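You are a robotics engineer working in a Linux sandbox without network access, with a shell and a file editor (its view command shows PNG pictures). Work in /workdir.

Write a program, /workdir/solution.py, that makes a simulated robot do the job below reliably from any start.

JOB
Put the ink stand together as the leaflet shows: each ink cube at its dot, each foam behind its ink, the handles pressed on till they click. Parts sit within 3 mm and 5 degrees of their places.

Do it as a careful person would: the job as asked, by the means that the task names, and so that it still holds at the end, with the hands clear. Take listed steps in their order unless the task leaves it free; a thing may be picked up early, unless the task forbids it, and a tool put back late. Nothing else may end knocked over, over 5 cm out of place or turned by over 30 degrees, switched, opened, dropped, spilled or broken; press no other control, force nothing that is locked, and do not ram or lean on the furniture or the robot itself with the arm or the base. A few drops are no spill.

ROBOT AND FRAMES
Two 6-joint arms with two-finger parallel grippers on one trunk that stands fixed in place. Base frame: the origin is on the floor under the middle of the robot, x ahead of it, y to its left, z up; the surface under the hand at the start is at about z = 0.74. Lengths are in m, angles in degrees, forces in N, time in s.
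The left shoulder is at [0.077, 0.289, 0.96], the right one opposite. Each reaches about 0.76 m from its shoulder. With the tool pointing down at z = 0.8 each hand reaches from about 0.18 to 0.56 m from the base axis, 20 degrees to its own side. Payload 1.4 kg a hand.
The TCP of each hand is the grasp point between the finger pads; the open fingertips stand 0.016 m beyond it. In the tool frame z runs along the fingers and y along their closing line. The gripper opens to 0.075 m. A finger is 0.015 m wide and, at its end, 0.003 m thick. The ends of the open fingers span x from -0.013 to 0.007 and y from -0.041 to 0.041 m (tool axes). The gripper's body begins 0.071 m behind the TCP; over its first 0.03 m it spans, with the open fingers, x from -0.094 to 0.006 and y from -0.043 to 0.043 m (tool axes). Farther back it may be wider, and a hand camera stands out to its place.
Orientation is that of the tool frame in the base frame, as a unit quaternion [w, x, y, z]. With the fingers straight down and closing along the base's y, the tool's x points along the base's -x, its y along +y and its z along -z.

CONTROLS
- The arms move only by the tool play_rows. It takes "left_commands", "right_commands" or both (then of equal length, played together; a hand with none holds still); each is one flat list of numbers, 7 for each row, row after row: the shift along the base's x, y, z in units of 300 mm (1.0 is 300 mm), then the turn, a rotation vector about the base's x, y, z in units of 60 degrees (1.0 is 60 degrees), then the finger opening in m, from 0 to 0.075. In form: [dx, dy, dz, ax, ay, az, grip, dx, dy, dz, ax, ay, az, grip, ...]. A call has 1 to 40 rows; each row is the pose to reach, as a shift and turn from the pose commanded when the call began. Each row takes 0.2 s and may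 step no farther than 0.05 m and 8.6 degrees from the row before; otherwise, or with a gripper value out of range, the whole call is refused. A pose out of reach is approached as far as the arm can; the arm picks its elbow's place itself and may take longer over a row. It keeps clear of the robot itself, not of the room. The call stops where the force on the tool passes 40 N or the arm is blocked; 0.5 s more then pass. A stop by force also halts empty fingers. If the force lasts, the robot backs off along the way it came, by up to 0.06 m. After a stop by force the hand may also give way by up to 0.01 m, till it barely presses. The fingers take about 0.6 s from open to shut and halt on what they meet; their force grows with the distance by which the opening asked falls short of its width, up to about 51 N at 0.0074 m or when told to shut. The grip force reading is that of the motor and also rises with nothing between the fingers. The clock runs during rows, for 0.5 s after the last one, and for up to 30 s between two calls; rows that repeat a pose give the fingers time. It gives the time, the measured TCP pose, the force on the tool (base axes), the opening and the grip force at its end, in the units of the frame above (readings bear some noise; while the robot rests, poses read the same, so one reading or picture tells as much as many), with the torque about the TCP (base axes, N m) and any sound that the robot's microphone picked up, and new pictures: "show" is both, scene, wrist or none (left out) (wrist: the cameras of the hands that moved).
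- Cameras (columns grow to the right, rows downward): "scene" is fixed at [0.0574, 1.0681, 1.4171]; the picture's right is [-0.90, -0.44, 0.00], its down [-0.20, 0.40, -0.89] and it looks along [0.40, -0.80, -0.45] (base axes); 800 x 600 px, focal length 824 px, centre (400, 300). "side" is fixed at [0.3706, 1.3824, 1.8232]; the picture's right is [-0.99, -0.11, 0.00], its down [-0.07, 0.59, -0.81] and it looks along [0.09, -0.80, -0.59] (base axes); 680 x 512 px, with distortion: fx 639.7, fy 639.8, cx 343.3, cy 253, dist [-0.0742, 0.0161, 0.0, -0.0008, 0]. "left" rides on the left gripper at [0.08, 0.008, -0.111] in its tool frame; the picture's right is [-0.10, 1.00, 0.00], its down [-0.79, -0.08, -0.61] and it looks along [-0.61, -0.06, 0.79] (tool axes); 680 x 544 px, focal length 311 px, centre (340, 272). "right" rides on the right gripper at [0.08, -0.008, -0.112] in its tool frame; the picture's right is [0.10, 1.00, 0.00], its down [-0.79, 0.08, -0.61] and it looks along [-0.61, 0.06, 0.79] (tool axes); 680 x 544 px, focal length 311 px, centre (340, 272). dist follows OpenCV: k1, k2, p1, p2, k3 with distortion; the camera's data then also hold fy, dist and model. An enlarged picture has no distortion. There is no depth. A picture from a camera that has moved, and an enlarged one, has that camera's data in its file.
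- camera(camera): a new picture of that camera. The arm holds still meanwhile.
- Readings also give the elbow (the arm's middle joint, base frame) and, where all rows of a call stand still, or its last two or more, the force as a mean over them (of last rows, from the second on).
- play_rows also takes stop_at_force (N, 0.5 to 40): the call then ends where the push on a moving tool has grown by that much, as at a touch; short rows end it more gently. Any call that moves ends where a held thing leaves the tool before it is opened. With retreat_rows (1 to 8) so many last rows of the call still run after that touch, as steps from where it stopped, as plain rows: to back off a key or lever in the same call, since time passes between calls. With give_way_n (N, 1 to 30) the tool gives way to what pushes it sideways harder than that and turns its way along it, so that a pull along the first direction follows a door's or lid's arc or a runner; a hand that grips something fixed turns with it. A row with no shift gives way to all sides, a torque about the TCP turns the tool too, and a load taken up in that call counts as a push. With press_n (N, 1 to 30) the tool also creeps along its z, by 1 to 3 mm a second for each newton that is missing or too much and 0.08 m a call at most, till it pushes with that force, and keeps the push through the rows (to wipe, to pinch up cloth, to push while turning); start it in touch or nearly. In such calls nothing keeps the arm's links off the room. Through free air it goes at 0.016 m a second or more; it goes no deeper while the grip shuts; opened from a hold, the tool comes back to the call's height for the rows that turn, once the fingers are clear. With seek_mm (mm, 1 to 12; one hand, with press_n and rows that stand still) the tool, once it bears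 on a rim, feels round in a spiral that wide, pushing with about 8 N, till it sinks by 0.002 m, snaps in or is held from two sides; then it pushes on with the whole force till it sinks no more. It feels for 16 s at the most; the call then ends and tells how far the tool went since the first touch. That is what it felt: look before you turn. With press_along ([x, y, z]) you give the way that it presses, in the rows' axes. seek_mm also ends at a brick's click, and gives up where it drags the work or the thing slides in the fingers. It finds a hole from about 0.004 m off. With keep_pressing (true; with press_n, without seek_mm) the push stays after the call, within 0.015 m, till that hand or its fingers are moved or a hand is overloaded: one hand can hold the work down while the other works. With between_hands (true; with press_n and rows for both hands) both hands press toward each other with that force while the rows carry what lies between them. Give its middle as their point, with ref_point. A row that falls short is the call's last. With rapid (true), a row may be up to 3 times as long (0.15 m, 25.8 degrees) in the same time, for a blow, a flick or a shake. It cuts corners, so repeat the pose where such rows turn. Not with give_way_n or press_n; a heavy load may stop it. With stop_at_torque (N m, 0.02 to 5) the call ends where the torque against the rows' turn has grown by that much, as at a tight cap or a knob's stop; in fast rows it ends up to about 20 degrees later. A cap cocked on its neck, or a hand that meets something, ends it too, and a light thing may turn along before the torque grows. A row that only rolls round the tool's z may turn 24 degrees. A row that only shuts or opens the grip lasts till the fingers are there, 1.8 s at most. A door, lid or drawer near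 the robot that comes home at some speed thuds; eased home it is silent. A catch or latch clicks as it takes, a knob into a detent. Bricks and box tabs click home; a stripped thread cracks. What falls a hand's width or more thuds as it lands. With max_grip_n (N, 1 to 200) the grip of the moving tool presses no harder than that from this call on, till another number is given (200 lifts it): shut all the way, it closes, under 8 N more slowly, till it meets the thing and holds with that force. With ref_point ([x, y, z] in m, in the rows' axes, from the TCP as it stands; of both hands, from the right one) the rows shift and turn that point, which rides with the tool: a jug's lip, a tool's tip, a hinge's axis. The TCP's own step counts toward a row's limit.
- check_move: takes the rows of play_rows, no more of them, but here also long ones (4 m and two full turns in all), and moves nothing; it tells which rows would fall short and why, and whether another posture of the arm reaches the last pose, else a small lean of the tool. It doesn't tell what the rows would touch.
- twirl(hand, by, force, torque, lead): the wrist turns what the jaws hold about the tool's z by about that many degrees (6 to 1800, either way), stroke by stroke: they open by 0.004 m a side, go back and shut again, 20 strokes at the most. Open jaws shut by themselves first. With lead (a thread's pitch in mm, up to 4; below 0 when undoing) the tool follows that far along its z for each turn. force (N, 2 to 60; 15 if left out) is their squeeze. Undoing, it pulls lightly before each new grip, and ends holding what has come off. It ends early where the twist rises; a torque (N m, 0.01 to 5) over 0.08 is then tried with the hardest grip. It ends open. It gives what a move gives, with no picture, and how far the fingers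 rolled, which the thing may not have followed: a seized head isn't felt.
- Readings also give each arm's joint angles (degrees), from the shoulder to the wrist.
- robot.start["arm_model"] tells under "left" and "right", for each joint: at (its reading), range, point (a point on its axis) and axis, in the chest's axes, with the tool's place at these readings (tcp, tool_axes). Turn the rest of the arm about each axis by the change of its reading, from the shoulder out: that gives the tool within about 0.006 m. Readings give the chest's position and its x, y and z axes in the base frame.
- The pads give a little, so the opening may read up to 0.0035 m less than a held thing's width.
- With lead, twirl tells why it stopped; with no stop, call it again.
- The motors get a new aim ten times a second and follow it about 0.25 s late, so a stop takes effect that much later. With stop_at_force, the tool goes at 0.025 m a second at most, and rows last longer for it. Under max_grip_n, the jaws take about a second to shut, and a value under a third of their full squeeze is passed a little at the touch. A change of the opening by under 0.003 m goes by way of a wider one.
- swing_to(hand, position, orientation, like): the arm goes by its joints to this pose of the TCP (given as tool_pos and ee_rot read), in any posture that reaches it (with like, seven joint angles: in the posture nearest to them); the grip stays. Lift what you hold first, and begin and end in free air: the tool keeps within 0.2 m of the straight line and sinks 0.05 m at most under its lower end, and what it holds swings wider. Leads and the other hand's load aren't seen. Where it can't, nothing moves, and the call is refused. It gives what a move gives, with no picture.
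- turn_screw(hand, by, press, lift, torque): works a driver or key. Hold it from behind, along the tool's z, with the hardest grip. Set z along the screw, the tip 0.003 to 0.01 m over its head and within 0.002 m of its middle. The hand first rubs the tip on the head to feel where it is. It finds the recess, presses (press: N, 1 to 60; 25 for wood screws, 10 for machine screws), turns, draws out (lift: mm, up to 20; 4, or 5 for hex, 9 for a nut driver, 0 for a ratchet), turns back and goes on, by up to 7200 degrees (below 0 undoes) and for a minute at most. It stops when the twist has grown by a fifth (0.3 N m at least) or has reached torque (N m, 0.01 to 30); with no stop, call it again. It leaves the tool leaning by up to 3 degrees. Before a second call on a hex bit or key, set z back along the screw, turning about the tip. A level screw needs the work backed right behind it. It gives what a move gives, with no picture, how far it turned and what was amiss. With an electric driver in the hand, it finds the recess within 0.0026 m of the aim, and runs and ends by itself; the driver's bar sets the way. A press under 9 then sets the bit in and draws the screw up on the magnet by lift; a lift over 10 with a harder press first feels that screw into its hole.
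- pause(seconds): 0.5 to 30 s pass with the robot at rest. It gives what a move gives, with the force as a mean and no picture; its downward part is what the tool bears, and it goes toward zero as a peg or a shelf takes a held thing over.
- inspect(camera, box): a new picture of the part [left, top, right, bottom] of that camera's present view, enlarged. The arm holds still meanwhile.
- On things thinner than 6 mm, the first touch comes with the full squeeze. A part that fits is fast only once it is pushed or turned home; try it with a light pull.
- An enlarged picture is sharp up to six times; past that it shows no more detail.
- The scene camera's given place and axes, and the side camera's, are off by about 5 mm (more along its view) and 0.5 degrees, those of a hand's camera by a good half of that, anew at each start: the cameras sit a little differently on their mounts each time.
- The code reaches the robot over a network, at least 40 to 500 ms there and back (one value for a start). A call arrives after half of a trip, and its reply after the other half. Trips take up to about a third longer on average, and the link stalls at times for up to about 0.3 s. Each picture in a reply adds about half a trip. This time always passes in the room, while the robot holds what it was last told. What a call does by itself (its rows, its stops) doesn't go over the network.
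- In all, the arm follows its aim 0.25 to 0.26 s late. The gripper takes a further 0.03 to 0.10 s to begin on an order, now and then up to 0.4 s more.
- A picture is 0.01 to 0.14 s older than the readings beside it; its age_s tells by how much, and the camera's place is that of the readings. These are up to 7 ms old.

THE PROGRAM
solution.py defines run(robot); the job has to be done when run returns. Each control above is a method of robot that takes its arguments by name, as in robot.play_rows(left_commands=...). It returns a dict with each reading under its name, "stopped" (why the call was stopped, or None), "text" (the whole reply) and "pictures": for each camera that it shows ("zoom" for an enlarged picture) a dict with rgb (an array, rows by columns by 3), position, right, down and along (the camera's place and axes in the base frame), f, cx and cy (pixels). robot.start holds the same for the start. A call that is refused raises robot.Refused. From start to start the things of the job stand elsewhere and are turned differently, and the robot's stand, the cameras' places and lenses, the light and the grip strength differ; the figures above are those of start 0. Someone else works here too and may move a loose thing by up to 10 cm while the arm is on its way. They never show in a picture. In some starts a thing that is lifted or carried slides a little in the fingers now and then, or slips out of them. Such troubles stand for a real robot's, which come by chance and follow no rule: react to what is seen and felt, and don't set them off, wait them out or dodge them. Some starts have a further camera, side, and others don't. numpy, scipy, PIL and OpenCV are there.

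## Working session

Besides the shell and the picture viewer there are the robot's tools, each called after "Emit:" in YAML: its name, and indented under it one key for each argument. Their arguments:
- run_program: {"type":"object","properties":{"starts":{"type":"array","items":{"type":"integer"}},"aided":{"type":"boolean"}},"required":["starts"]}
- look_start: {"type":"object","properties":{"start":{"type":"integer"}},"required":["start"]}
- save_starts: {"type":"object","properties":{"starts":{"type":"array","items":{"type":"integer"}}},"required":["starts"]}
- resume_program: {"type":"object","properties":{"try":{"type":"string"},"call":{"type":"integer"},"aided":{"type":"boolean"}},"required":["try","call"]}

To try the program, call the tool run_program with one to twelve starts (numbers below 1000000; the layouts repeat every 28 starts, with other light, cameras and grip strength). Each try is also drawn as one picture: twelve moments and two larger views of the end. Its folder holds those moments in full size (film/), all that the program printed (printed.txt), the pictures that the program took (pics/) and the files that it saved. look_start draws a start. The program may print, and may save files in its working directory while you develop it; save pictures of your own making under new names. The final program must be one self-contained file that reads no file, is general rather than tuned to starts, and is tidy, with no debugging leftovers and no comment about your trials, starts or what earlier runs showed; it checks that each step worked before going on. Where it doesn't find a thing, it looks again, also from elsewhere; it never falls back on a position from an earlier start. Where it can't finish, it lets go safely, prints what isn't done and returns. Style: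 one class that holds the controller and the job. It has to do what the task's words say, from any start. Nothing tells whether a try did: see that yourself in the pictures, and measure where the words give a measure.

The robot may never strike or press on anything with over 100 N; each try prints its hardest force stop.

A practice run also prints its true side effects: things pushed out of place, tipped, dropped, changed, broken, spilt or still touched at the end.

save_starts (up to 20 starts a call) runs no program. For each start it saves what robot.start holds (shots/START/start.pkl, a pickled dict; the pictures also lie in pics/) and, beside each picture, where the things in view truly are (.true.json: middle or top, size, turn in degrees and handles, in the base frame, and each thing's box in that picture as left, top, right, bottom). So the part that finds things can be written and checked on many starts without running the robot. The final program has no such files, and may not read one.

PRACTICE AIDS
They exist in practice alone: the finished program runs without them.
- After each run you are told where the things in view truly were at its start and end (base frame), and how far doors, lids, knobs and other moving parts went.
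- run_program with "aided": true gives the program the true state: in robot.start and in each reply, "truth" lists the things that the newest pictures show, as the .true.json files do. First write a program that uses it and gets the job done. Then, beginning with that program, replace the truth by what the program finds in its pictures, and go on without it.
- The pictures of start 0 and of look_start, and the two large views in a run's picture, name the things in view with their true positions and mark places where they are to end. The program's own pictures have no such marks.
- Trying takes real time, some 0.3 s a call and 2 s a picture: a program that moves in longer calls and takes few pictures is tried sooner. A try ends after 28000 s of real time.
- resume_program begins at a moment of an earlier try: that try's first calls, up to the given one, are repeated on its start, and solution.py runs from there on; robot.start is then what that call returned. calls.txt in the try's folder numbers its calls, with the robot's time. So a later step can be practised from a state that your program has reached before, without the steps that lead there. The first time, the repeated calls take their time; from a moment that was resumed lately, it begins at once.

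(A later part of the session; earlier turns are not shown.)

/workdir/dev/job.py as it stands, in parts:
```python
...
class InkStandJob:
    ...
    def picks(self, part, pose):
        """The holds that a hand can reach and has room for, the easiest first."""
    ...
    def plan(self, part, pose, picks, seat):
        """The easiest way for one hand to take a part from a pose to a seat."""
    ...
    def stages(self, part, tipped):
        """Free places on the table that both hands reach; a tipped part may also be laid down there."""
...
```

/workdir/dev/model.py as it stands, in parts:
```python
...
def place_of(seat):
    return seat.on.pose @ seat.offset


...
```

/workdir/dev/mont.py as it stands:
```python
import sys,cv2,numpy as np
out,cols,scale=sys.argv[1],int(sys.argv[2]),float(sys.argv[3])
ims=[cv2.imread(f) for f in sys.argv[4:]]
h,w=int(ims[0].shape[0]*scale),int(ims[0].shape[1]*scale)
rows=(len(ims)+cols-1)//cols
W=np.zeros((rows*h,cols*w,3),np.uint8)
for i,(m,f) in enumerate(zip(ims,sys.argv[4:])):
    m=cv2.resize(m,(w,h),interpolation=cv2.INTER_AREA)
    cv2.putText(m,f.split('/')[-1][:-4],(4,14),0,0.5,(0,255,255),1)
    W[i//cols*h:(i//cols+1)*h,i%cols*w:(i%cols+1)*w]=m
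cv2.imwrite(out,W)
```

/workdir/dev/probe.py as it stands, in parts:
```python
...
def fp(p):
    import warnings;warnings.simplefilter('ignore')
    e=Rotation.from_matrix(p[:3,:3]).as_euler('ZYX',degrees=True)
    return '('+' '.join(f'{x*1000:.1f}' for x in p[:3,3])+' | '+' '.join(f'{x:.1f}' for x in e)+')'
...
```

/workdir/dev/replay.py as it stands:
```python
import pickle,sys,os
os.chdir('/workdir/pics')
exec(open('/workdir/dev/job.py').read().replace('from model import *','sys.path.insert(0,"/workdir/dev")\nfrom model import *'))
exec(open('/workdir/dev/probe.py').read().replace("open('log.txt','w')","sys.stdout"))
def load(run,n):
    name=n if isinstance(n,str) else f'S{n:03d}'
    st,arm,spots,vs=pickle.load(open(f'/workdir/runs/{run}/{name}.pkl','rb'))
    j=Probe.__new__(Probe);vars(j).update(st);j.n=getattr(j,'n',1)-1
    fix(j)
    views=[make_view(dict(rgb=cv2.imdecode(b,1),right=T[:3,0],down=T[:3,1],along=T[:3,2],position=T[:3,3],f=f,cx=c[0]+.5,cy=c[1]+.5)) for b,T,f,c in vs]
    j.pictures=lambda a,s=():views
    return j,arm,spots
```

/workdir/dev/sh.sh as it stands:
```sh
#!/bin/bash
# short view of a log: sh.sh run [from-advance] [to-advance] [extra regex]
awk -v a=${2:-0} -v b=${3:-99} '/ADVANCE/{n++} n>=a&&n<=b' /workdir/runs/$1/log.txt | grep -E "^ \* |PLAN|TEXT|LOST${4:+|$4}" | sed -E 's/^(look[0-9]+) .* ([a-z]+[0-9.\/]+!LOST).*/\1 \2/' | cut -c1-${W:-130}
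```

```bash
cd /workdir/runs; awk '/ADVANCE/{n++} n>=4&&n<=8' 023_start23/log.txt | cut -c1-200 | grep -v "^     truth" | head -150
```

```text
ADVANCE upright try 1 call 99 look 23
PLAN upright left cost 0.00 yaw 0 lean 0 -> yaw -0 lean 0 w 12 STAGE (504.3 182.2 751.0 | 0.1 0.0 -0.0)
  play#100 t=142.6 r n=28 read 271.3 -330.2 949.6 lag [1.3 -0.2 -0.4 | -0.3 0.1 0.0] op 46.5 F [0.9, 0.5, -0.4] 
  play#101 t=147.1 l n=17 read 487.3 198.7 855.1 lag [0.5 1.2 2.3 | 0.0 -0.2 -0.1] op 30.6 F [-1.6, 0.4, 0.2] 
look24 #103 l cpu=0.5 surprise [-1.0 1.5 -1.5 | -0.1 -0.3 0.0] boa0.98/56 bas0.88/176 sto0.90/193 cub0.76/21 cub0.96/47 upr0.76/137 upr0.74/59 bar0.92/109
     moved upright [1.6 1.7 -0.0 | 0.0 0.0 1.0] (504.8 262.6 751.0 | 0.1 0.0 0.0) look24
  play#104 t=149.2 l n=2 read 488.6 196.6 843.5 lag [0.6 0.9 1.8 | 0.1 -0.0 -0.0] op 30.6 F [0.5, 0.2, -0.2] 
  play#105 t=150.7 l n=4 read 489.2 196.1 818.4 lag [1.6 0.5 3.7 | -0.0 -0.3 -0.0] op 30.6 F [0.2, -0.2, 0.8] 
look25 #106 l cpu=0.3 surprise [-0.5 -0.3 0.4 | -0.0 -0.0 -0.1] boa1.00/48 bas0.84/149 sto0.89/140 cub1.00/53 upr0.79/60 upr0.75/70 bar0.80/87
  play#107 t=153.0 l n=5 read 489.2 196.3 808.0 lag [1.1 0.4 2.6 | -0.1 -0.3 0.0] op 30.6 F [0.0, -0.7, 1.2] 
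   down x1 [-0.6  0.2 -1.2]
  play#108 t=154.5 l n=1 read 487.8 197.1 805.5 lag [-0.3 1.2 0.1 | -0.1 0.1 0.1] op 11.3 F [-1.9, -0.7, 0.2] {'max_grip_n': 40}
  play#109 t=155.6 l n=2 read 487.9 196.4 805.2 lag [-0.2 0.5 -0.2 | -0.2 0.1 0.1] op 11.3 F [-2.2, 0.7, 0.0] 
  play#110 t=157.3 l n=5 read 486.1 196.8 826.4 lag [-1.1 0.8 -4.4 | 0.2 0.3 0.0] op 11.3 F [0.3, 0.6, -0.9] 
look26 #112 l cpu=0.5 surprise [0.2 -0.7 -0.4 | -0.1 -0.1 -0.0] boa1.00/55 bas0.91/181 sto0.95/205 cub0.98/52 upr0.93/84 upr0.78/67 bar0.88/103
     held upright [-0.3 0.3 0.3 | 0.1 0.8 -0.5] (502.7 182.2 771.3 | 0.3 1.3 0.1) look26
  play#113 t=162.5 l n=17 read 336.0 20.5 811.2 lag [0.6 -0.4 2.3 | -0.2 -0.1 -0.0] op 11.4 F [0.4, 0.5, 0.2] 
look27 #115 l cpu=0.5 surprise [0.2 1.7 -0.6 | -0.0 -0.3 -0.0] boa0.88/52 bas0.71/63 sto0.80/89 upr0.88/71 bar0.93/65 foa0.97/18 foa0.82/18 han0.91/33
     held upright [-2.5 -0.3 2.8 | 0.4 -4.1 0.2] (354.1 0.4 754.3 | -0.3 -4.5 -0.7) look27
  play#116 t=165.7 l n=7 read 336.6 18.5 802.1 lag [0.2 -0.6 1.3 | 0.2 -0.2 0.2] op 11.4 F [-0.6, 0.1, 0.5] 
   down x1 [-0.1  0.4 -0.9]
  play#117 t=167.3 l n=4 read 336.8 19.1 798.4 lag [1.0 -1.5 3.7 | -0.5 -0.3 0.2] op 11.4 F [1.1, -0.8, 1.9] 
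  play#118 t=168.2 l n=1 read 336.4 18.3 798.9 lag [-0.4 -0.8 0.5 | 0.1 -0.1 -0.1] op 11.4 F [2.6, -2.4, -0.9] 
  play#119 t=169.3 l n=1 read 336.1 18.4 798.8 lag [-0.7 -0.7 0.4 | 0.1 0.0 -0.1] op 26.4 F [-0.1, -0.6, -0.5] {'max_grip_n': 200}
  play#120 t=171.4 l n=7 read 336.2 19.0 838.2 lag [-0.2 0.7 -2.4 | 0.2 0.1 -0.0] op 26.4 F [1.9, -0.8, -0.1] 
look28 #122 l cpu=0.3 surprise [0.4 -0.9 -0.8 | -0.2 -0.1 -0.1] boa0.93/60 bas0.80/71 sto0.88/93 upr0.92/157 upr0.51/16 bar0.95/70 foa0.99/18 foa0.77/16 han0.95/33
     moved upright [-0.1 -1.0 0.0 | 0.0 0.0 -0.1] (350.4 -0.8 740.0 | -0.2 0.0 0.0) look28
 * end upright NOT PLACED [-190.6 118.8 -19.0 | 0.0 -0.0 -0.2] 0.92 cpu=3
ADVANCE upright try 2 call 122 look 28
PLAN upright right cost 0.36 yaw -0 lean 15 -> yaw -0 lean 15 w 12  (350.4 -0.8 740.0 | -0.2 0.0 0.0)
  play#123 t=177.6 l n=22 read 271.2 328.1 949.7 lag [1.2 -1.9 -0.3 | -0.2 -0.1 -0.2] op 26.4 F [1.0, 0.0, 0.8] 
  play#124 t=183.1 r n=23 read 335.3 3.6 846.2 lag [-0.4 -1.4 1.4 | 0.2 0.5 0.1] op 30.6 F [-1.2, -1.9, 0.0] 
look29 #126 r cpu=0.4 surprise [1.0 0.3 0.2 | 0.1 0.0 -0.0] boa0.76/71 bas0.79/119 sto0.89/92 cub0.57/8 cub0.94/19 upr0.88/122 upr0.77/40 bar0.92/49 foa0.98/11 foa0.85/16 foa0.81/17 han0.95/28 han0.87
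  play#127 t=185.2 r n=2 read 336.3 5.7 834.5 lag [1.1 0.6 2.8 | 0.5 0.0 0.1] op 30.6 F [1.1, -0.3, 1.1] 
  play#128 t=186.7 r n=4 read 335.5 6.3 807.8 lag [0.3 1.0 3.0 | 0.5 0.0 0.1] op 30.6 F [-0.6, 0.2, 1.0] 
look30 #129 r cpu=0.3 surprise [0.3 -0.0 0.1 | 0.1 0.1 -0.0] boa0.92/52 bas0.78/79 sto0.87/98 cub0.67/17 upr0.97/73 upr0.67/45 bar0.81/35 foa0.83/17 foa0.82/19 han0.97/29 han0.94/26
  play#130 t=189.0 r n=5 read 336.4 6.5 798.6 lag [1.4 1.1 2.9 | 0.6 -0.1 0.0] op 30.6 F [0.4, 0.7, 1.7] 
  play#131 t=190.7 r n=5 read 335.2 4.9 797.7 lag [1.2 1.0 3.8 | 0.4 -0.1 0.1] op 30.6 F [1.4, 0.1, 0.6] 
   down x2 [-0.  -0.3 -1.4]
  play#132 t=192.2 r n=1 read 334.8 4.0 795.3 lag [0.8 0.1 1.4 | 0.2 -0.1 0.0] op 11.4 F [1.6, 1.4, 0.8] {'max_grip_n': 40}
  play#133 t=193.3 r n=2 read 334.7 4.0 795.2 lag [0.7 0.1 1.3 | 0.2 -0.1 0.0] op 11.4 F [0.3, 0.7, 0.4] 
  play#134 t=195.0 r n=5 read 332.3 1.4 815.6 lag [-1.4 -1.6 -4.4 | -0.3 0.5 -0.0] op 11.4 F [0.4, -1.2, -0.7] 
look31 #136 r cpu=0.3 surprise [-0.2 0.0 -0.0 | -0.2 -0.0 0.0] boa0.80/65 bas0.77/137 sto0.89/94 cub0.76/19 cub0.98/14 upr0.89/106 upr0.73/45 bar0.80/37 foa0.92/10 foa0.85/13 foa0.86/18 han0.92/29 han
     held upright [0.2 -0.3 -0.2 | 0.6 0.6 0.0] (347.0 -5.4 760.3 | -0.7 1.2 -1.4) look31
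  play#137 t=200.1 r n=17 read 524.3 -108.1 846.1 lag [0.8 0.8 3.7 | 0.0 -0.2 -0.1] op 11.4 F [-1.3, -1.2, 0.8] 
look32 #139 r cpu=0.5 surprise [-0.6 0.5 0.0 | -0.0 -0.0 0.1] boa1.00/47 bas0.90/194 sto0.65/13 cub0.99/49 cub0.98/57 upr0.90/103 bar0.80/90 foa0.72/9 foa0.78/24 foa0.78/27 han0.86/42 han0.91/37 han0.
     held upright [0.3 -0.0 -1.2 | -0.1 -0.5 -0.1] (541.5 -117.8 793.2 | 0.2 -0.8 0.1) look32
  play#140 t=202.6 r n=3 read 524.1 -109.3 831.1 lag [-0.3 0.8 1.2 | 0.1 0.1 -0.0] op 11.4 F [4.8, 2.1, 0.1] 
look33 #142 r cpu=0.3 surprise [-0.1 0.5 -0.4 | -0.1 0.1 0.1] boa1.00/41 bas0.93/183 cub0.99/54 cub1.00/60 upr0.86/108 bar0.86/85 foa0.77/25 foa0.79/29 han0.88/46 han0.87/39 han0.95/33
     held upright [0.1 -0.0 -0.8 | -0.0 -0.4 -0.0] (540.1 -118.8 778.3 | 0.1 -0.1 0.1) look33
  play#143 t=205.2 r n=5 read 525.7 -109.6 828.7 lag [0.7 1.0 3.6 | 0.1 -0.3 0.2] op 11.4 F [-1.0, 0.0, -0.1] 
  play#144 t=206.9 r n=5 read 524.4 -110.2 825.0 lag [-0.3 1.0 1.8 | -0.1 0.1 0.0] op 11.4 F [-1.3, -0.9, 0.3] 
  play#145 t=208.6 r n=5 read 524.6 -110.5 823.9 lag [-0.5 0.8 -0.0 | 0.0 0.0 -0.1] op 11.4 F [0.6, 1.3, -0.1] 
   down x3 [0.7 0.1 2.4]
  play#146 t=210.7 r n=7 read 524.8 -110.3 813.4 lag [1.0 1.5 7.0 | 0.2 -0.6 -0.1] op 11.4 F [-3.1, -0.7, 1.6] 
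look34 #148 r cpu=0.3 surprise [0.1 -0.3 0.4 | 0.1 0.1 -0.1] boa1.00/37 bas0.89/136 cub0.99/67 cub1.00/49 upr0.89/105 bar0.81/75 foa0.79/26 foa0.78/31 han0.86/52 han0.93/42 han0.97/28
     held upright [-0.1 0.0 -0.4 | -0.1 -0.2 0.0] (540.9 -120.1 761.3 | -0.3 -0.3 0.2) look34
 * slid [-0.2 -0.1 2.3 | 0.2 -0.3 -0.3] True 
  play#149 t=212.8 r n=2 read 524.8 -110.3 813.5 lag [0.0 0.0 0.1 | -0.0 0.0 0.0] op 11.4 F [-6.9, -3.2, -0.5] 
  play#150 t=213.9 r n=1 read 524.5 -109.8 813.4 lag [-0.3 0.5 0.0 | 0.1 0.0 0.1] op 26.4 F [-0.4, -0.3, -0.6] {'max_grip_n': 200}
  play#151 t=216.0 r n=7 read 523.5 -110.4 853.9 lag [-1.1 -0.5 -4.6 | -0.3 0.7 -0.2] op 26.4 F [0.9, 0.7, -0.2] 
look35 #153 r cpu=0.4 surprise [-0.1 -0.9 -0.3 | -0.0 -0.1 0.1] boa1.00/49 bas0.93/153 sto0.65/13 cub0.90/48 cub0.98/56 upr0.80/153 bar0.83/89 foa0.80/14 foa0.82/23 foa0.79/26 han0.87/41 han0.89/36 ha
 * end upright placed [0.2 -0.2 0.0 | -0.0 0.0 -0.3] 0.80 cpu=3
ADVANCE upright try 1 call 153 look 35
PLAN upright left cost 0.54 yaw 0 lean 15 -> yaw -0 lean 15 w 12  (504.7 262.5 751.0 | 0.2 0.0 0.0)
  play#154 t=221.9 r n=20 read 271.7 -330.5 950.5 lag [1.7 -0.5 0.5 | -0.3 -0.2 -0.1] op 26.4 F [1.0, 1.0, -0.2] 
  play#155 t=225.6 l n=15 read 482.9 276.6 853.4 lag [-1.5 0.8 1.1 | 0.0 0.2 0.1] op 30.4 F [-2.1, 0.5, 0.0] 
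look36 #157 l cpu=0.3 surprise [-1.0 0.3 0.4 | -0.1 0.0 0.1] boa0.88/51 bas0.88/85 sto0.88/233 upr0.76/137 bar0.74/156
  play#158 t=227.7 l n=2 read 487.3 274.9 841.2 lag [0.9 0.3 2.0 | 0.0 0.1 0.1] op 30.4 F [1.0, 0.8, 0.7] 
  play#159 t=229.2 l n=4 read 487.7 274.7 814.8 lag [1.4 0.1 2.6 | 0.0 -0.1 0.1] op 30.4 F [-0.3, 0.3, 1.1] 
look37 #160 l cpu=0.3 surprise [-0.0 -0.6 0.2 | 0.1 -0.0 -0.1] boa0.96/46 bas0.92/71 sto0.90/163 upr0.71/59 bar0.78/108
  play#161 t=231.4 l n=5 read 487.5 274.8 805.4 lag [1.3 -0.3 2.4 | 0.1 -0.0 0.3] op 30.4 F [-1.0, -0.6, 0.5] 
  play#162 t=233.1 l n=5 read 485.7 275.0 803.7 lag [0.8 -0.3 2.2 | 0.0 -0.2 0.3] op 30.4 F [0.1, -0.6, 0.0] 
   down x2 [ 0.1  0.  -0.2]
  play#163 t=234.9 l n=1 read 484.7 274.7 803.0 lag [-0.2 -0.6 1.5 | 0.0 -0.1 0.0] op 11.4 F [-0.6, 0.1, 0.7] {'max_grip_n': 40}
  play#164 t=235.9 l n=2 read 484.7 274.6 803.0 lag [-0.2 -0.7 1.5 | 0.0 -0.1 0.0] op 11.4 F [-1.1, 1.1, 0.0] 
  play#165 t=238.2 l n=5 read 482.6 274.5 826.0 lag [-1.3 -0.4 -2.9 | 0.0 0.7 0.2] op 11.4 F [-0.1, -0.1, -2.1] 
look38 #167 l cpu=0.3 surprise [-0.4 -0.1 -0.3 | 0.0 -0.0 -0.1] boa0.90/58 bas0.92/78 sto0.91/240 upr0.65/95 bar0.77/226
     held upright [2.6 0.1 -0.7 | 0.3 1.9 0.7] (498.6 261.9 773.5 | -1.2 2.7 -0.1) look38
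  play#168 t=242.3 l n=12 read 523.0 100.8 840.6 lag [-0.6 -0.2 0.5 | -0.0 0.1 -0.0] op 11.4 F [5.0, -2.0, 0.2] 
look39 #170 l cpu=0.3 surprise [-0.3 0.5 -1.0 | -0.1 0.2 -0.0] boa1.00/48 bas0.86/165 sto0.84/155 cub0.98/59 cub0.99/49 upr0.51/21 upr0.67/106 bar0.75/283
     held upright [1.0 0.0 -0.5 | 0.1 0.8 0.2] (539.3 84.7 787.5 | -0.5 0.8 -0.2) look39
  play#171 t=244.5 l n=3 read 523.7 99.9 831.0 lag [-0.8 -0.6 -0.0 | -0.0 0.6 -0.3] op 11.4 F [-5.3, 3.2, -1.8] 
look40 #173 l cpu=0.3 surprise [-0.2 0.1 0.8 | 0.0 -0.1 0.0] boa1.00/45 bas0.85/171 sto0.83/153 cub1.00/56 cub1.00/53 upr0.54/19 upr0.68/107 bar0.74/281
     held upright [0.2 0.0 -0.4 | -0.0 0.2 0.1] (539.9 84.1 779.1 | -0.6 0.5 0.0) look40
  play#174 t=247.2 l n=5 read 524.2 100.2 830.8 lag [-0.6 -0.2 5.4 | -0.1 0.3 -0.1] op 11.4 F [4.4, -2.8, 3.8] 
  play#175 t=248.9 l n=5 read 524.0 100.0 830.5 lag [-1.0 -0.5 9.5 | -0.3 0.1 -0.2] op 11.4 F [1.3, -0.5, 3.9] 
  play#176 t=250.6 l n=5 read 523.9 100.4 830.3 lag [-1.2 -0.2 12.0 | -0.5 -0.1 -0.1] op 11.4 F [1.4, -1.4, 5.0] 
  play#177 t=252.2 l n=5 read 524.3 100.3 830.3 lag [-1.1 -0.3 14.5 | -0.5 -0.1 -0.1] op 11.4 F [-2.0, 0.7, 4.5] 
  play#178 t=254.0 l n=5 read 524.3 100.1 830.2 lag [-1.1 -0.5 16.9 | -0.5 -0.2 -0.2] op 11.4 F [1.6, -0.3, 7.1] 
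  play#179 t=255.6 l n=5 read 524.4 100.1 830.1 lag [-1.0 -0.5 19.3 | -0.5 -0.4 -0.2] op 11.4 F [0.2, -0.1, 6.8] 
   down x6 [-0.3  0.2 -5. ]
  play#180 t=257.9 l n=8 read 524.9 100.5 829.2 lag [0.9 -0.7 35.9 | -0.4 -1.1 -0.4] op 11.4 F [-2.4, 0.9, 11.3] 
look41 #182 l cpu=0.3 surprise [-0.2 -1.5 1.0 | -0.0 -0.1 -0.2] boa1.00/46 bas0.86/170 sto0.84/148 cub0.99/55 cub1.00/52 upr0.57/18 upr0.68/107 bar0.74/292
     held upright [0.4 0.2 -0.4 | -0.2 0.2 0.1] (541.5 83.6 778.9 | -0.7 -0.6 0.4) look41
 * slid [0.5 -0.9 19.9 | 0.4 -0.6 -0.5] False 
  play#183 t=260.5 l n=4 read 525.9 101.2 830.2 lag [-0.0 -0.9 18.7 | -0.2 -0.8 -0.6] op 11.4 F [-4.6, 1.6, 3.7] 
look42 #185 l cpu=0.3 surprise [-0.4 -0.7 -0.9 | 0.1 0.0 -0.1] boa1.00/46 bas0.87/165 sto0.86/147 cub0.99/55 cub1.00/51 upr0.50/18 upr0.64/113 bar0.73/281
     held upright [0.1 0.0 -0.8 | -0.0 0.3 0.1] (541.7 83.6 779.8 | -0.7 -0.2 0.4) look42
  play#186 t=263.1 l n=5 read 526.1 101.1 829.9 lag [-0.4 -1.7 22.9 | -0.1 -0.6 -0.7] op 11.4 F [1.9, -0.5, 7.4] 
  play#187 t=264.8 l n=5 read 526.6 101.7 829.6 lag [0.6 -2.1 27.4 | -0.0 -0.8 -0.7] op 11.4 F [-0.7, -0.6, 9.6] 
  play#188 t=266.5 l n=5 read 526.9 101.8 829.3 lag [1.5 -2.3 29.9 | 0.0 -1.1 -0.7] op 11.4 F [-1.6, 1.1, 9.4] 
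  play#189 t=268.2 l n=5 read 527.0 101.9 829.2 lag [2.3 -2.5 32.5 | -0.0 -1.5 -0.6] op 11.4 F [1.8, -0.8, 10.8] 
  play#190 t=270.0 l n=5 read 527.0 102.1 829.0 lag [3.1 -2.5 34.9 | -0.4 -2.0 -0.6] op 11.4 F [-2.3, 0.9, 12.2] 
  play#191 t=271.7 l n=5 read 527.7 102.0 829.0 lag [4.6 -2.7 37.5 | -0.5 -2.0 -0.5] op 11.4 F [0.4, -1.0, 11.8] 
   down x6 [-2.6  0.6 -5.2]
  play#192 t=274.0 l n=8 read 529.3 101.3 828.2 lag [7.6 -4.0 54.2 | -0.8 -3.0 -0.5] op 11.4 F [-4.5, 2.0, 15.4] 
look43 #194 l cpu=0.5 surprise [0.3 -0.0 1.4 | -0.1 -0.1 -0.0] boa1.00/46 bas0.87/151 sto0.85/139 cub1.00/49 cub1.00/51 upr0.62/12 upr0.83/99 bar0.75/304
 * BIG held upright [0.2 0.4 4.9 | -0.1 -3.4 -0.4] (547.8 83.4 774.8 | 0.3 -4.5 -0.5) look43
 * slid [6.4 -1.0 15.9 | -0.5 -4.5 0.5] False 
  play#195 t=276.9 l n=5 read 533.2 100.6 830.9 lag [9.5 -3.7 33.0 | -0.7 -3.5 -0.2] op 11.4 F [-2.0, 0.2, 9.4] 
look44 #197 l cpu=0.3 surprise [-0.3 0.4 -1.1 | 0.0 -0.0 0.1] boa1.00/45 bas0.90/151 sto0.82/136 cub1.00/48 cub1.00/46 upr0.47/14 upr0.77/116 bar0.73/275
     held upright [0.0 -0.0 -0.3 | 0.1 -0.1 0.1] (548.7 83.2 775.8 | 0.1 -1.8 -0.4) look44
  play#198 t=279.6 l n=5 read 534.2 100.5 830.9 lag [8.3 -3.2 36.7 | -0.6 -3.2 -0.2] op 11.4 F [-0.1, -0.6, 11.6] 
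  play#199 t=281.3 l n=5 read 534.5 100.0 831.0 lag [12.6 -4.3 38.2 | -0.9 -4.1 0.1] op 11.4 F [-0.7, 0.8, 10.7] 
  play#200 t=283.0 l n=5 read 534.5 100.0 830.9 lag [15.2 -4.9 39.0 | -1.0 -4.6 0.2] op 11.4 F [-1.7, 0.1, 9.4] 
  play#201 t=284.6 l n=5 read 534.1 100.0 830.7 lag [17.4 -5.5 39.7 | -1.3 -5.5 -0.0] op 11.4 F [0.0, 0.8, 11.3] 
  play#202 t=286.4 l n=5 read 534.0 99.8 830.7 lag [19.7 -6.3 40.5 | -1.6 -5.8 -0.1] op 11.4 F [-7.2, 2.6, 10.0] 
  play#203 t=288.0 l n=5 read 533.9 99.8 830.8 lag [21.9 -6.9 41.4 | -1.8 -6.4 -0.1] op 11.4 F [1.9, -0.4, 10.7] 
   down x6 [-5.7  1.8 -2.1]
  play#204 t=290.3 l n=8 read 533.9 99.8 829.9 lag [23.3 -7.6 58.1 | -2.0 -7.0 -0.0] op 11.4 F [-2.6, 1.7, 15.4] 
look45 #206 l cpu=0.3 surprise [1.3 0.3 1.1 | -0.0 -0.1 0.0] boa1.00/47 bas0.90/155 sto0.82/131 cub1.00/48 cub1.00/44 upr0.47/14 upr0.73/117 bar0.73/288
     held upright [-0.1 -0.1 -0.1 | 0.1 -0.1 -0.0] (550.3 82.5 775.9 | -0.2 -1.6 -0.6) look45
 * slid [8.7 -1.7 17.0 | -0.6 -1.6 0.1] False 
  play#207 t=292.9 l n=5 read 533.9 99.0 830.6 lag [26.7 -8.2 38.6 | -2.2 -7.5 -0.1] op 11.4 F [0.2, -0.2, 9.5] 
look46 #209 l cpu=0.3 surprise [0.2 0.8 -0.6 | -0.0 -0.0 0.1] boa1.00/47 bas0.88/155 sto0.79/131 cub1.00/48 cub1.00/44 upr0.53/14 upr0.82/116 bar0.71/277
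     held upright [0.1 -0.1 -1.2 | 0.3 -0.6 0.0] (550.2 82.3 777.1 | -0.3 -2.3 -0.9) look46
  play#210 t=295.5 l n=5 read 534.5 98.4 830.7 lag [27.9 -8.0 43.5 | -2.2 -7.7 -0.0] op 11.4 F [0.4, -0.8, 10.7] 
  play#211 t=297.2 l n=5 read 533.3 98.4 830.4 lag [33.3 -9.3 45.6 | -2.8 -9.0 0.1] op 11.4 F [1.7, 0.3, 11.6] 
  play#212 t=298.9 l n=5 read 532.9 98.6 830.3 lag [36.5 -10.0 46.9 | -3.1 -9.6 0.3] op 11.4 F [-0.2, 0.5, 12.3] 
  play#213 t=300.6 l n=5 read 532.0 98.6 830.3 lag [38.9 -10.7 48.2 | -3.3 -10.4 0.4] op 11.4 F [0.1, 0.3, 12.5] 
  play#214 t=302.3 l n=5 read 531.4 99.0 830.3 lag [41.2 -11.1 49.5 | -3.5 -11.0 0.4] op 11.4 F [1.8, 0.5, 13.0] 
  play#215 t=304.1 l n=5 read 531.2 99.0 830.3 lag [43.6 -11.6 50.8 | -3.7 -11.5 0.5] op 11.4 F [3.1, 0.2, 14.0] 
   down x6 [-6.2  1.5 -3. ]
  play#216 t=306.4 l n=8 read 531.7 98.7 829.5 lag [45.4 -12.6 67.6 | -4.0 -12.2 0.4] op 11.4 F [-0.7, 0.7, 17.3] 
look47 #218 l cpu=0.3 surprise [1.2 0.1 1.1 | -0.1 -0.1 0.2] boa1.00/47 bas0.90/156 sto0.78/136 cub0.98/48 cub1.00/45 upr0.50/13 upr0.89/118 bar0.74/286
     held upright [-1.1 -0.4 0.1 | 0.4 -1.2 -0.2] (549.7 82.0 777.1 | 0.1 -2.9 -1.0) look47
 * slid [8.0 -2.1 18.2 | -1.0 -2.9 0.4] False 
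  play#219 t=308.7 l n=4 read 531.0 98.5 830.9 lag [45.6 -12.4 49.0 | -3.8 -12.1 0.5] op 11.6 F [-0.2, 1.6, 11.9] 
look48 #221 l cpu=0.3 surprise [1.1 -0.2 -0.8 | -0.1 -0.3 0.0] boa1.00/45 bas0.87/158 sto0.79/139 cub1.00/49 cub1.00/46 upr0.50/13 upr0.85/117 bar0.75/278
     held upright [-1.0 -0.2 0.4 | 0.1 -0.9 -0.1] (549.8 82.0 777.1 | -0.1 -2.3 -0.6) look48
  play#222 t=311.3 l n=5 read 530.7 98.3 831.1 lag [46.6 -12.9 52.5 | -3.9 -12.5 0.5] op 11.6 F [3.4, -0.5, 15.4] 
  play#223 t=313.1 l n=5 read 529.3 98.9 830.8 lag [49.5 -13.7 54.6 | -4.3 -13.6 0.4] op 11.6 F [0.6, 0.8, 14.1] 
  play#224 t=314.7 l n=5 read 527.3 99.3 830.1 lag [49.6 -13.8 55.3 | -4.1 -13.5 0.5] op 11.6 F [1.7, -1.4, 15.4] 
  play#225 t=316.4 l n=5 read 511.1 99.9 824.6 lag [34.4 -13.6 50.8 | -3.7 -9.8 -0.1] op 11.4 F [2.0, -1.5, 14.2] 
  play#226 t=318.3 l n=6 read 511.9 100.9 824.3 lag [28.1 -12.7 48.7 | -3.4 -8.2 -0.1] op 11.4 F [-0.4, -0.3, 12.6] 
  play#227 t=320.3 l n=6 read 512.4 101.4 824.6 lag [22.0 -11.8 47.2 | -3.2 -6.6 -0.1] op 11.4 F [0.0, -0.7, 13.2] 
   down x6 [16.3 -1.8  4.5]
  play#228 t=322.6 l n=8 read 512.4 101.7 823.6 lag [23.2 -12.1 63.7 | -3.4 -6.9 -0.1] op 11.4 F [0.9, -0.9, 17.9] 
look49 #230 l cpu=0.4 surprise [-3.1 -1.9 0.9 | -0.0 0.4 -0.3] boa1.00/37 bas0.77/170 sto0.86/195 cub0.87/9 cub1.00/58 cub1.00/64 upr0.83/23 upr0.81/88 bar0.76/219
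```

```bash
cd /workdir/runs/023_start23; awk '/^look36/{f=1} /^look44/{f=0} f' log.txt | grep -E "^look|truth" | cut -c1-100; python3 ../../dev/mont.py /workdir/pics/m.png 3 0.8 L036_1.jpg L037_0.jpg L038_1.jpg L039_1.jpg L041_1.jpg L043_1.jpg
```

```text
look36 #157 l cpu=0.3 surprise [-1.0 0.3 0.4 | -0.1 0.0 0.1] boa0.88/51 bas0.88/85 sto0.88/233 upr0.
     truth upright est-true [0.2 0.1 0.5] tilt 0 0.0
look37 #160 l cpu=0.3 surprise [-0.0 -0.6 0.2 | 0.1 -0.0 -0.1] boa0.96/46 bas0.92/71 sto0.90/163 upr
     truth upright est-true [0.1 0.  0.5] tilt 0 0.0
look38 #167 l cpu=0.3 surprise [-0.4 -0.1 -0.3 | 0.0 -0.0 -0.1] boa0.90/58 bas0.92/78 sto0.91/240 up
     truth upright est-true [-1.3  0.3  8. ] tilt 1 2.7
look39 #170 l cpu=0.3 surprise [-0.3 0.5 -1.0 | -0.1 0.2 -0.0] boa1.00/48 bas0.86/165 sto0.84/155 cu
     truth upright est-true [-2.2  0.3  8.1] tilt 1 0.8
look40 #173 l cpu=0.3 surprise [-0.2 0.1 0.8 | 0.0 -0.1 0.0] boa1.00/45 bas0.85/171 sto0.83/153 cub1
     truth upright est-true [-1.8 -0.4  8.6] tilt 2 0.5
look41 #182 l cpu=0.3 surprise [-0.2 -1.5 1.0 | -0.0 -0.1 -0.2] boa1.00/46 bas0.86/170 sto0.84/148 c
     truth upright est-true [-2.9 -0.1  8.4] tilt 3 0.7
look42 #185 l cpu=0.3 surprise [-0.4 -0.7 -0.9 | 0.1 0.0 -0.1] boa1.00/46 bas0.87/165 sto0.86/147 cu
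     truth upright est-true [-3.5 -0.2  9.3] tilt 3 0.5
look43 #194 l cpu=0.5 surprise [0.3 -0.0 1.4 | -0.1 -0.1 -0.0] boa1.00/46 bas0.87/151 sto0.85/139 cu
     truth upright est-true [-3.3  0.3  4.3] tilt 3 4.6
```

View /workdir/pics/m.png

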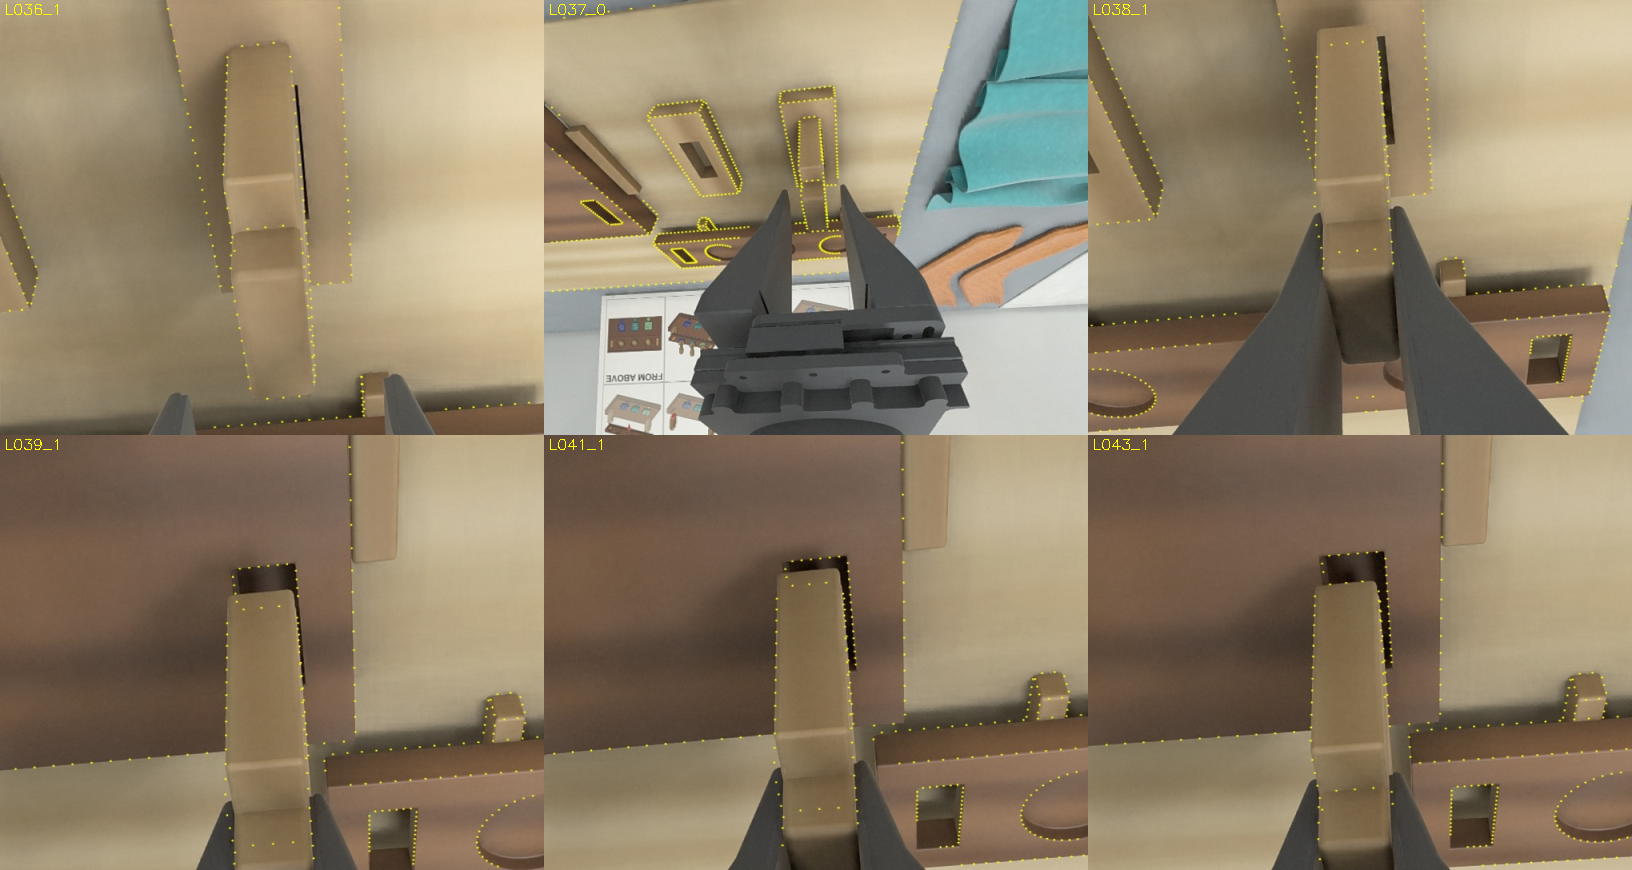

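```bash
cd /workdir/runs/023_start23; grep -n "TEXT\|TROUBLE\|ADVANCE\|PLAN\|search" log.txt | cut -c1-220 | sed -n 11,34p; cd /workdir/dev; cat > t24.py <<'EOF'
exec(open('/workdir/dev/replay.py').read())
import glob
j,_,_=load('023_start23',sorted(glob.glob('/workdir/runs/023_start23/A*.pkl'))[-6][-8:-4]);part=j.in_work
print(fp(part.pose))
S=list(j.stages(part,True))
for p in [part.pose]+[place_of(st) for st in S]:
    pk=j.picks(part,p)
    print(fp(p),' '.join(f'{j.plan(part,p,pk,s).cost:4.0f}' for s in [part.seat]+S))
EOF
python3 t24.py
```

```text
228:ADVANCE upright try 1 call 153 look 35
229:PLAN upright left cost 0.54 yaw 0 lean 15 -> yaw -0 lean 15 w 12  (504.7 262.5 751.0 | 0.2 0.0 0.0)
331:   TEXT 231 left hand out of reach, approached as far as the arm can: row 5 (row 5: joint 4 at its end (1 is at the shoulder); short by 0.004 m and 2.0 degrees)
332: * TROUBLE the left arm was stopped: out of reach
337:   TEXT 234 stops so far: 1, the hardest at 40 N
338:   TEXT 234 stopped in row 9 (left hand): the force on the tool passed its limit at 40 N (the readings are from after the stop); the commanded pose is now the measured one
339: * TROUBLE the left arm was stopped: stopped in row 9 (left hand): the force on the tool passed its limit at 40 N (the readings are from after the stop); the commanded pose is now the measured one
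341:   TEXT 235 stops so far: 1, the hardest at 40 N
343:   TEXT 236 stops so far: 1, the hardest at 40 N
345:   TEXT 237 stops so far: 1, the hardest at 40 N
350:   TEXT 240 left hand out of reach, approached as far as the arm can: row 5 (row 5: joint 4 at its end (1 is at the shoulder); short by 0.003 m and 2.0 degrees)
351:   TEXT 240 stops so far: 1, the hardest at 40 N
352: * TROUBLE the left arm was stopped: out of reach
354:   TEXT 241 stops so far: 1, the hardest at 40 N
356:   TEXT 242 stops so far: 1, the hardest at 40 N
358:   TEXT 243 stops so far: 1, the hardest at 40 N
363:   TEXT 246 stops so far: 1, the hardest at 40 N
366:   TEXT 247 stops so far: 1, the hardest at 40 N
368:   TEXT 248 stops so far: 1, the hardest at 40 N
370:   TEXT 249 stops so far: 1, the hardest at 40 N
372:   TEXT 250 stops so far: 1, the hardest at 40 N
377:ADVANCE upright try 2 call 252 look 52
378:PLAN upright right cost 0.16 yaw 45 lean 0 -> yaw -0 lean 1 w 12 STAGE (347.8 14.5 735.3 | 44.6 1.3 -1.8)
379:   TEXT 253 stops so far: 1, the hardest at 40 N
(408.2 -0.7 765.0 | -55.9 90.0 124.5)
(408.2 -0.7 765.0 | -55.9 90.0 124.5)  inf  inf  inf  inf  inf  inf  inf  inf  inf  inf  inf  inf  inf    0    0    0    0    0    0    0    0
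(350.0 -0.0 740.0 | -0.1 0.0 0.0)    1    0    0    0    0  inf  inf  inf  inf  inf  inf  inf  inf  inf  inf  inf  inf  inf  inf  inf  inf
(350.0 -0.0 740.0 | 44.9 0.0 0.0)    1    0    0    0    0  inf  inf  inf  inf  inf  inf  inf  inf  inf  inf  inf  inf  inf  inf  inf  inf
(350.0 -0.0 740.0 | 89.9 0.0 0.0)    1    0    0    1    0  inf  inf  inf  inf  inf  inf  inf  inf  inf  inf  inf  inf  inf  inf  inf  inf
(350.0 -0.0 740.0 | 134.9 0.0 0.0)    1    0    0    0    0  inf  inf  inf  inf  inf  inf  inf  inf  inf  inf  inf  inf  inf  inf  inf  inf
(350.0 34.5 746.0 | -0.1 0.0 90.0)   10  inf  inf  inf  inf    5    5    4    5    5    5    4    5  inf  inf  inf  inf  inf  inf  inf  inf
(325.6 24.4 746.0 | 44.9 0.0 90.0)   10  inf  inf  inf  inf    5    4    4    4    5    4    4    4  inf  inf  inf  inf  inf  inf  inf  inf
(315.5 0.0 746.0 | 89.9 0.0 90.0)   11  inf  inf  inf  inf    4    4    4    4    4    4    4    4  inf  inf  inf  inf  inf  inf  inf  inf
(325.6 -24.4 746.0 | 134.9 0.0 90.0)   10  inf  inf  inf  inf    5    4    4    4    5    4    4    4  inf  inf  inf  inf  inf  inf  inf  inf
(350.0 -34.5 746.0 | 179.9 0.0 90.0)   10  inf  inf  inf  inf    5    5    4    5    5    5    4    5  inf  inf  inf  inf  inf  inf  inf  inf
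(374.4 -24.4 746.0 | -135.1 0.0 90.0)   10  inf  inf  inf  inf    5    4    4    4    5    4    4    4  inf  inf  inf  inf  inf  inf  inf  inf
(384.5 -0.0 746.0 | -90.1 0.0 90.0)   11  inf  inf  inf  inf    4    4    4    4    4    4    4    4  inf  inf  inf  inf  inf  inf  inf  inf
(374.4 24.4 746.0 | -45.1 0.0 90.0)   10  inf  inf  inf  inf    5    4    4    4    5    4    4    4  inf  inf  inf  inf  inf  inf  inf  inf
(315.5 0.0 765.0 | -0.1 90.0 0.0)  inf  inf  inf  inf  inf  inf  inf  inf  inf  inf  inf  inf  inf    0    0    0    0    0    0    0    0
(325.6 -24.4 765.0 | 44.9 90.0 0.0)  inf  inf  inf  inf  inf  inf  inf  inf  inf  inf  inf  inf  inf    0    0    0    0    0    0    0    0
(350.0 -34.5 765.0 | 89.9 90.0 0.0)  inf  inf  inf  inf  inf  inf  inf  inf  inf  inf  inf  inf  inf    0    0    1    0    0    0    1    0
(374.4 -24.4 765.0 | 134.9 90.0 0.0)  inf  inf  inf  inf  inf  inf  inf  inf  inf  inf  inf  inf  inf    0    0    0    0    0    0    0    0
(384.5 -0.0 765.0 | 179.9 90.0 0.0)  inf  inf  inf  inf  inf  inf  inf  inf  inf  inf  inf  inf  inf    0    0    0    0    0    0    0    0
(374.4 24.4 765.0 | -135.1 90.0 0.0)  inf  inf  inf  inf  inf  inf  inf  inf  inf  inf  inf  inf  inf    0    0    0    0    0    0    0    0
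(350.0 34.5 765.0 | -90.1 90.0 0.0)  inf  inf  inf  inf  inf  inf  inf  inf  inf  inf  inf  inf  inf    0    0    1    0    0    0    1    0
(325.6 24.4 765.0 | -45.1 90.0 0.0)  inf  inf  inf  inf  inf  inf  inf  inf  inf  inf  inf  inf  inf    0    0    0    0    0    0    0    0
```

```bash
cd /workdir/runs; W=150 ../dev/sh.sh 023_start24 7 30 | grep -v "stops so far" | head -90
```

```text
PLAN bar left cost 4.64 yaw -90 lean 10 -> yaw -90 lean 10 w 54  (603.1 216.5 759.0 | -0.4 -0.0 -0.0)
 * slid [-0.4 -0.3 0.5 | 0.2 -0.4 0.2] True 
 * end bar placed [-0.7 -0.3 -0.0 | 0.0 0.0 0.0] 0.73 cpu=5
PLAN foam right cost 2.06 yaw -0 lean 35 -> yaw 15 lean 35 w 32  (546.0 -338.3 749.0 | -15.3 -0.0 0.0)
   TEXT 234 heard: thud
 * DROP foam row 9 (577.4 -195.6 845.0 | -9.4 0.7 0.5)
 * TROUBLE dropped on purpose
 * end foam NOT PLACED [19.0 -380.6 -53.1 | 1.0 0.5 -14.6] 0.89 cpu=2
look55 foa0.89/63!LOST
 * search foam found looks 55-55 cpu=5  (565.2 -282.3 749.0 | -0.3 -0.0 -0.0)
PLAN foam right cost 2.06 yaw -0 lean 35 -> yaw 15 lean 35 w 32  (565.3 -282.3 749.0 | -15.3 -0.0 -0.0)
 * slid [0.5 1.7 0.9 | 0.4 -0.4 0.2] True 0.960
 * end foam placed [0.4 0.8 0.0 | 0.0 0.0 0.2] 0.84 cpu=9
PLAN foam right cost 3.03 yaw 60 lean 40 -> yaw -1 lean 40 w 32  (546.0 -177.0 749.0 | 59.7 -0.0 0.0)
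 * DROP foam row 3 (543.4 -175.6 851.0 | 59.1 0.2 0.6)
 * TROUBLE dropped on purpose
 * end foam NOT PLACED [20.6 -160.9 -53.3 | 0.3 0.3 60.2] 0.91 cpu=2
look69 foa0.91/58!LOST
 * search foam found looks 69-69 cpu=5  (543.5 -177.0 749.0 | -0.3 0.0 0.0)
PLAN foam right cost 2.32 yaw 75 lean 30 -> yaw -0 lean 30 w 32  (543.6 -177.1 749.0 | 74.7 0.0 0.0)
 * slid [0.4 1.3 3.4 | 0.1 -0.5 0.1] False 0.965
 * slid [-0.3 1.3 3.3 | 0.2 -0.3 0.2] False 0.964
 * slid [0.9 1.2 3.3 | 0.3 -0.3 0.2] False 0.965
 * slid [0.4 -0.4 3.4 | 0.0 -0.3 -0.1] True 0.966
 * end foam placed [0.1 0.4 0.0 | -0.0 -0.0 -0.1] 0.80 cpu=13
PLAN foam right cost 0.73 yaw -0 lean 20 -> yaw -1 lean 20 w 32  (531.4 -258.4 749.0 | -0.3 0.0 0.0)
 * DROP foam row 13 (525.6 -75.3 851.1 | -0.6 -0.3 -0.2)
 * TROUBLE dropped on purpose
 * end foam NOT PLACED [4.4 -183.6 -52.9 | 0.2 0.8 0.5] 0.64 cpu=3
look89 foa0.64/57!LOST
 * search foam found looks 89-89 cpu=18 ASKEW (527.2 -77.4 827.0 | 57.6 -1.1 -11.4)
PLAN foam right cost 1.60 yaw -77 lean 0 -> yaw -0 lean -7 w 32 STAGE (527.3 -77.5 827.1 | -78.1 -7.4 9.0)
 * end foam NOT PLACED [-173.2 74.9 -83.0 | 0.0 0.0 0.2] 0.99 cpu=23
PLAN foam right cost 0.73 yaw -0 lean 20 -> yaw -0 lean 20 w 32  (350.4 0.0 740.0 | -0.3 -0.0 -0.0)
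 * slid [-1.3 -0.6 1.2 | 0.1 0.4 0.1] True 0.971
 * end foam placed [-0.5 -1.3 0.0 | -0.0 -0.0 0.0] 0.90 cpu=5
PLAN handle right cost 2.03 yaw -0 lean 35 -> yaw 30 lean 35 w 20  (596.6 -191.1 749.0 | -30.3 0.0 0.0)
 * DROP handle row 3 (594.1 -188.4 847.5 | -29.9 0.3 -0.4)
 * TROUBLE dropped on purpose
 * end handle NOT PLACED [68.4 -237.7 -70.4 | -0.2 0.5 -29.8] 0.91 cpu=1
look108 han0.91/103!LOST
 * search handle found looks 108-108 cpu=4  (594.8 -191.4 749.0 | -0.3 0.0 0.0)
PLAN handle right cost 2.05 yaw 15 lean 35 -> yaw 30 lean 35 w 20  (594.8 -191.4 749.0 | -15.3 0.0 0.0)
   TEXT 481 heard: snap
 * pressed dauber [-0.9 0.2 0.7 | -0.2 0.7 0.3] True
 * end dauber placed [-0.2 1.4 0.0 | 0.0 -0.0 0.1] 0.80 cpu=9
PLAN handle right cost 1.46 yaw -0 lean 30 -> yaw 14 lean 30 w 20  (596.1 -259.6 749.0 | -15.3 0.0 0.0)
 * DROP handle row 13 (528.9 -16.5 858.4 | -1.1 -0.7 0.7)
 * TROUBLE dropped on purpose
 * end handle NOT PLACED [68.4 -245.7 -70.3 | -0.1 -0.1 -14.3] 0.93 cpu=1
look121 han0.93/103!LOST
look122 han0.93/103!LOST
look123 han0.93/103!LOST
 * search handle found looks 121-123 cpu=43  (555.8 -80.3 843.8 | -101.3 84.2 180.0)
PLAN handle left cost 10.88 yaw -100 lean 35 -> yaw 89 lean -61 w 20  (555.8 -80.2 843.8 | 170.3 14.9 96.0)
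look125 han0.57/46!LOST
 * TROUBLE the handle isn't where it was
 * end handle NOT PLACED [32.4 -64.8 5.8 | -3.3 122.2 107.7] 0.57 cpu=53
look126 han0.57/46!LOST
look127 han0.57/46!LOST
look128 han0.57/46!LOST
look129 han0.57/46!LOST
look130 han0.57/46!LOST
look131 han0.57/46!LOST
look132 han0.57/46!LOST
look133 han0.57/46!LOST
look134 han0.57/46!LOST
 * TROUBLE the handle wasn't found
 * search handle LOST looks 126-134 cpu=97  (555.8 -80.2 843.8 | 170.3 14.9 96.0)
 * end handle NOT PLACED [32.3 -65.0 5.8 | -3.3 122.2 107.7] 0.57 cpu=97
PLAN handle right cost 1.46 yaw -0 lean 30 -> yaw 14 lean 30 w 20  (595.1 -326.5 749.0 | -15.3 0.0 -0.0)
look135 han0.57/46!LOST
look136 han0.57/46!LOST
look137 han0.57/46!LOST
 * DROP handle row 19 (523.7 -14.8 858.8 | -0.7 -0.2 0.2)
 * TROUBLE dropped on purpose
 * end handle NOT PLACED [66.9 -310.8 -69.4 | -0.5 0.3 -14.7] 0.89 cpu=1
look138 han0.89/106!LOST
look139 han0.89/106!LOST
 * search handle found looks 138-139 cpu=25  (613.2 70.2 749.0 | -0.3 -0.0 0.0)
look140 han0.57/46!LOST
PLAN handle left cost 3.34 yaw -15 lean 30 -> yaw -16 lean 30 w 20  (613.2 70.2 749.0 | -0.3 -0.0 0.0)
look141 han0.43/30!LOST
 * TROUBLE the handle isn't where it was
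 * end handle NOT PLACED [89.4 84.5 -89.0 | 0.0 0.0 0.5] 0.43 cpu=28
 * end dauber placed [0.2 0.7 0.0 | 0.0 -0.0 0.0] 0.70 cpu=0
look142 han0.43/30!LOST
look143 han0.43/30!LOST
look144 han0.43/30!LOST
look145 han0.43/30!LOST
```

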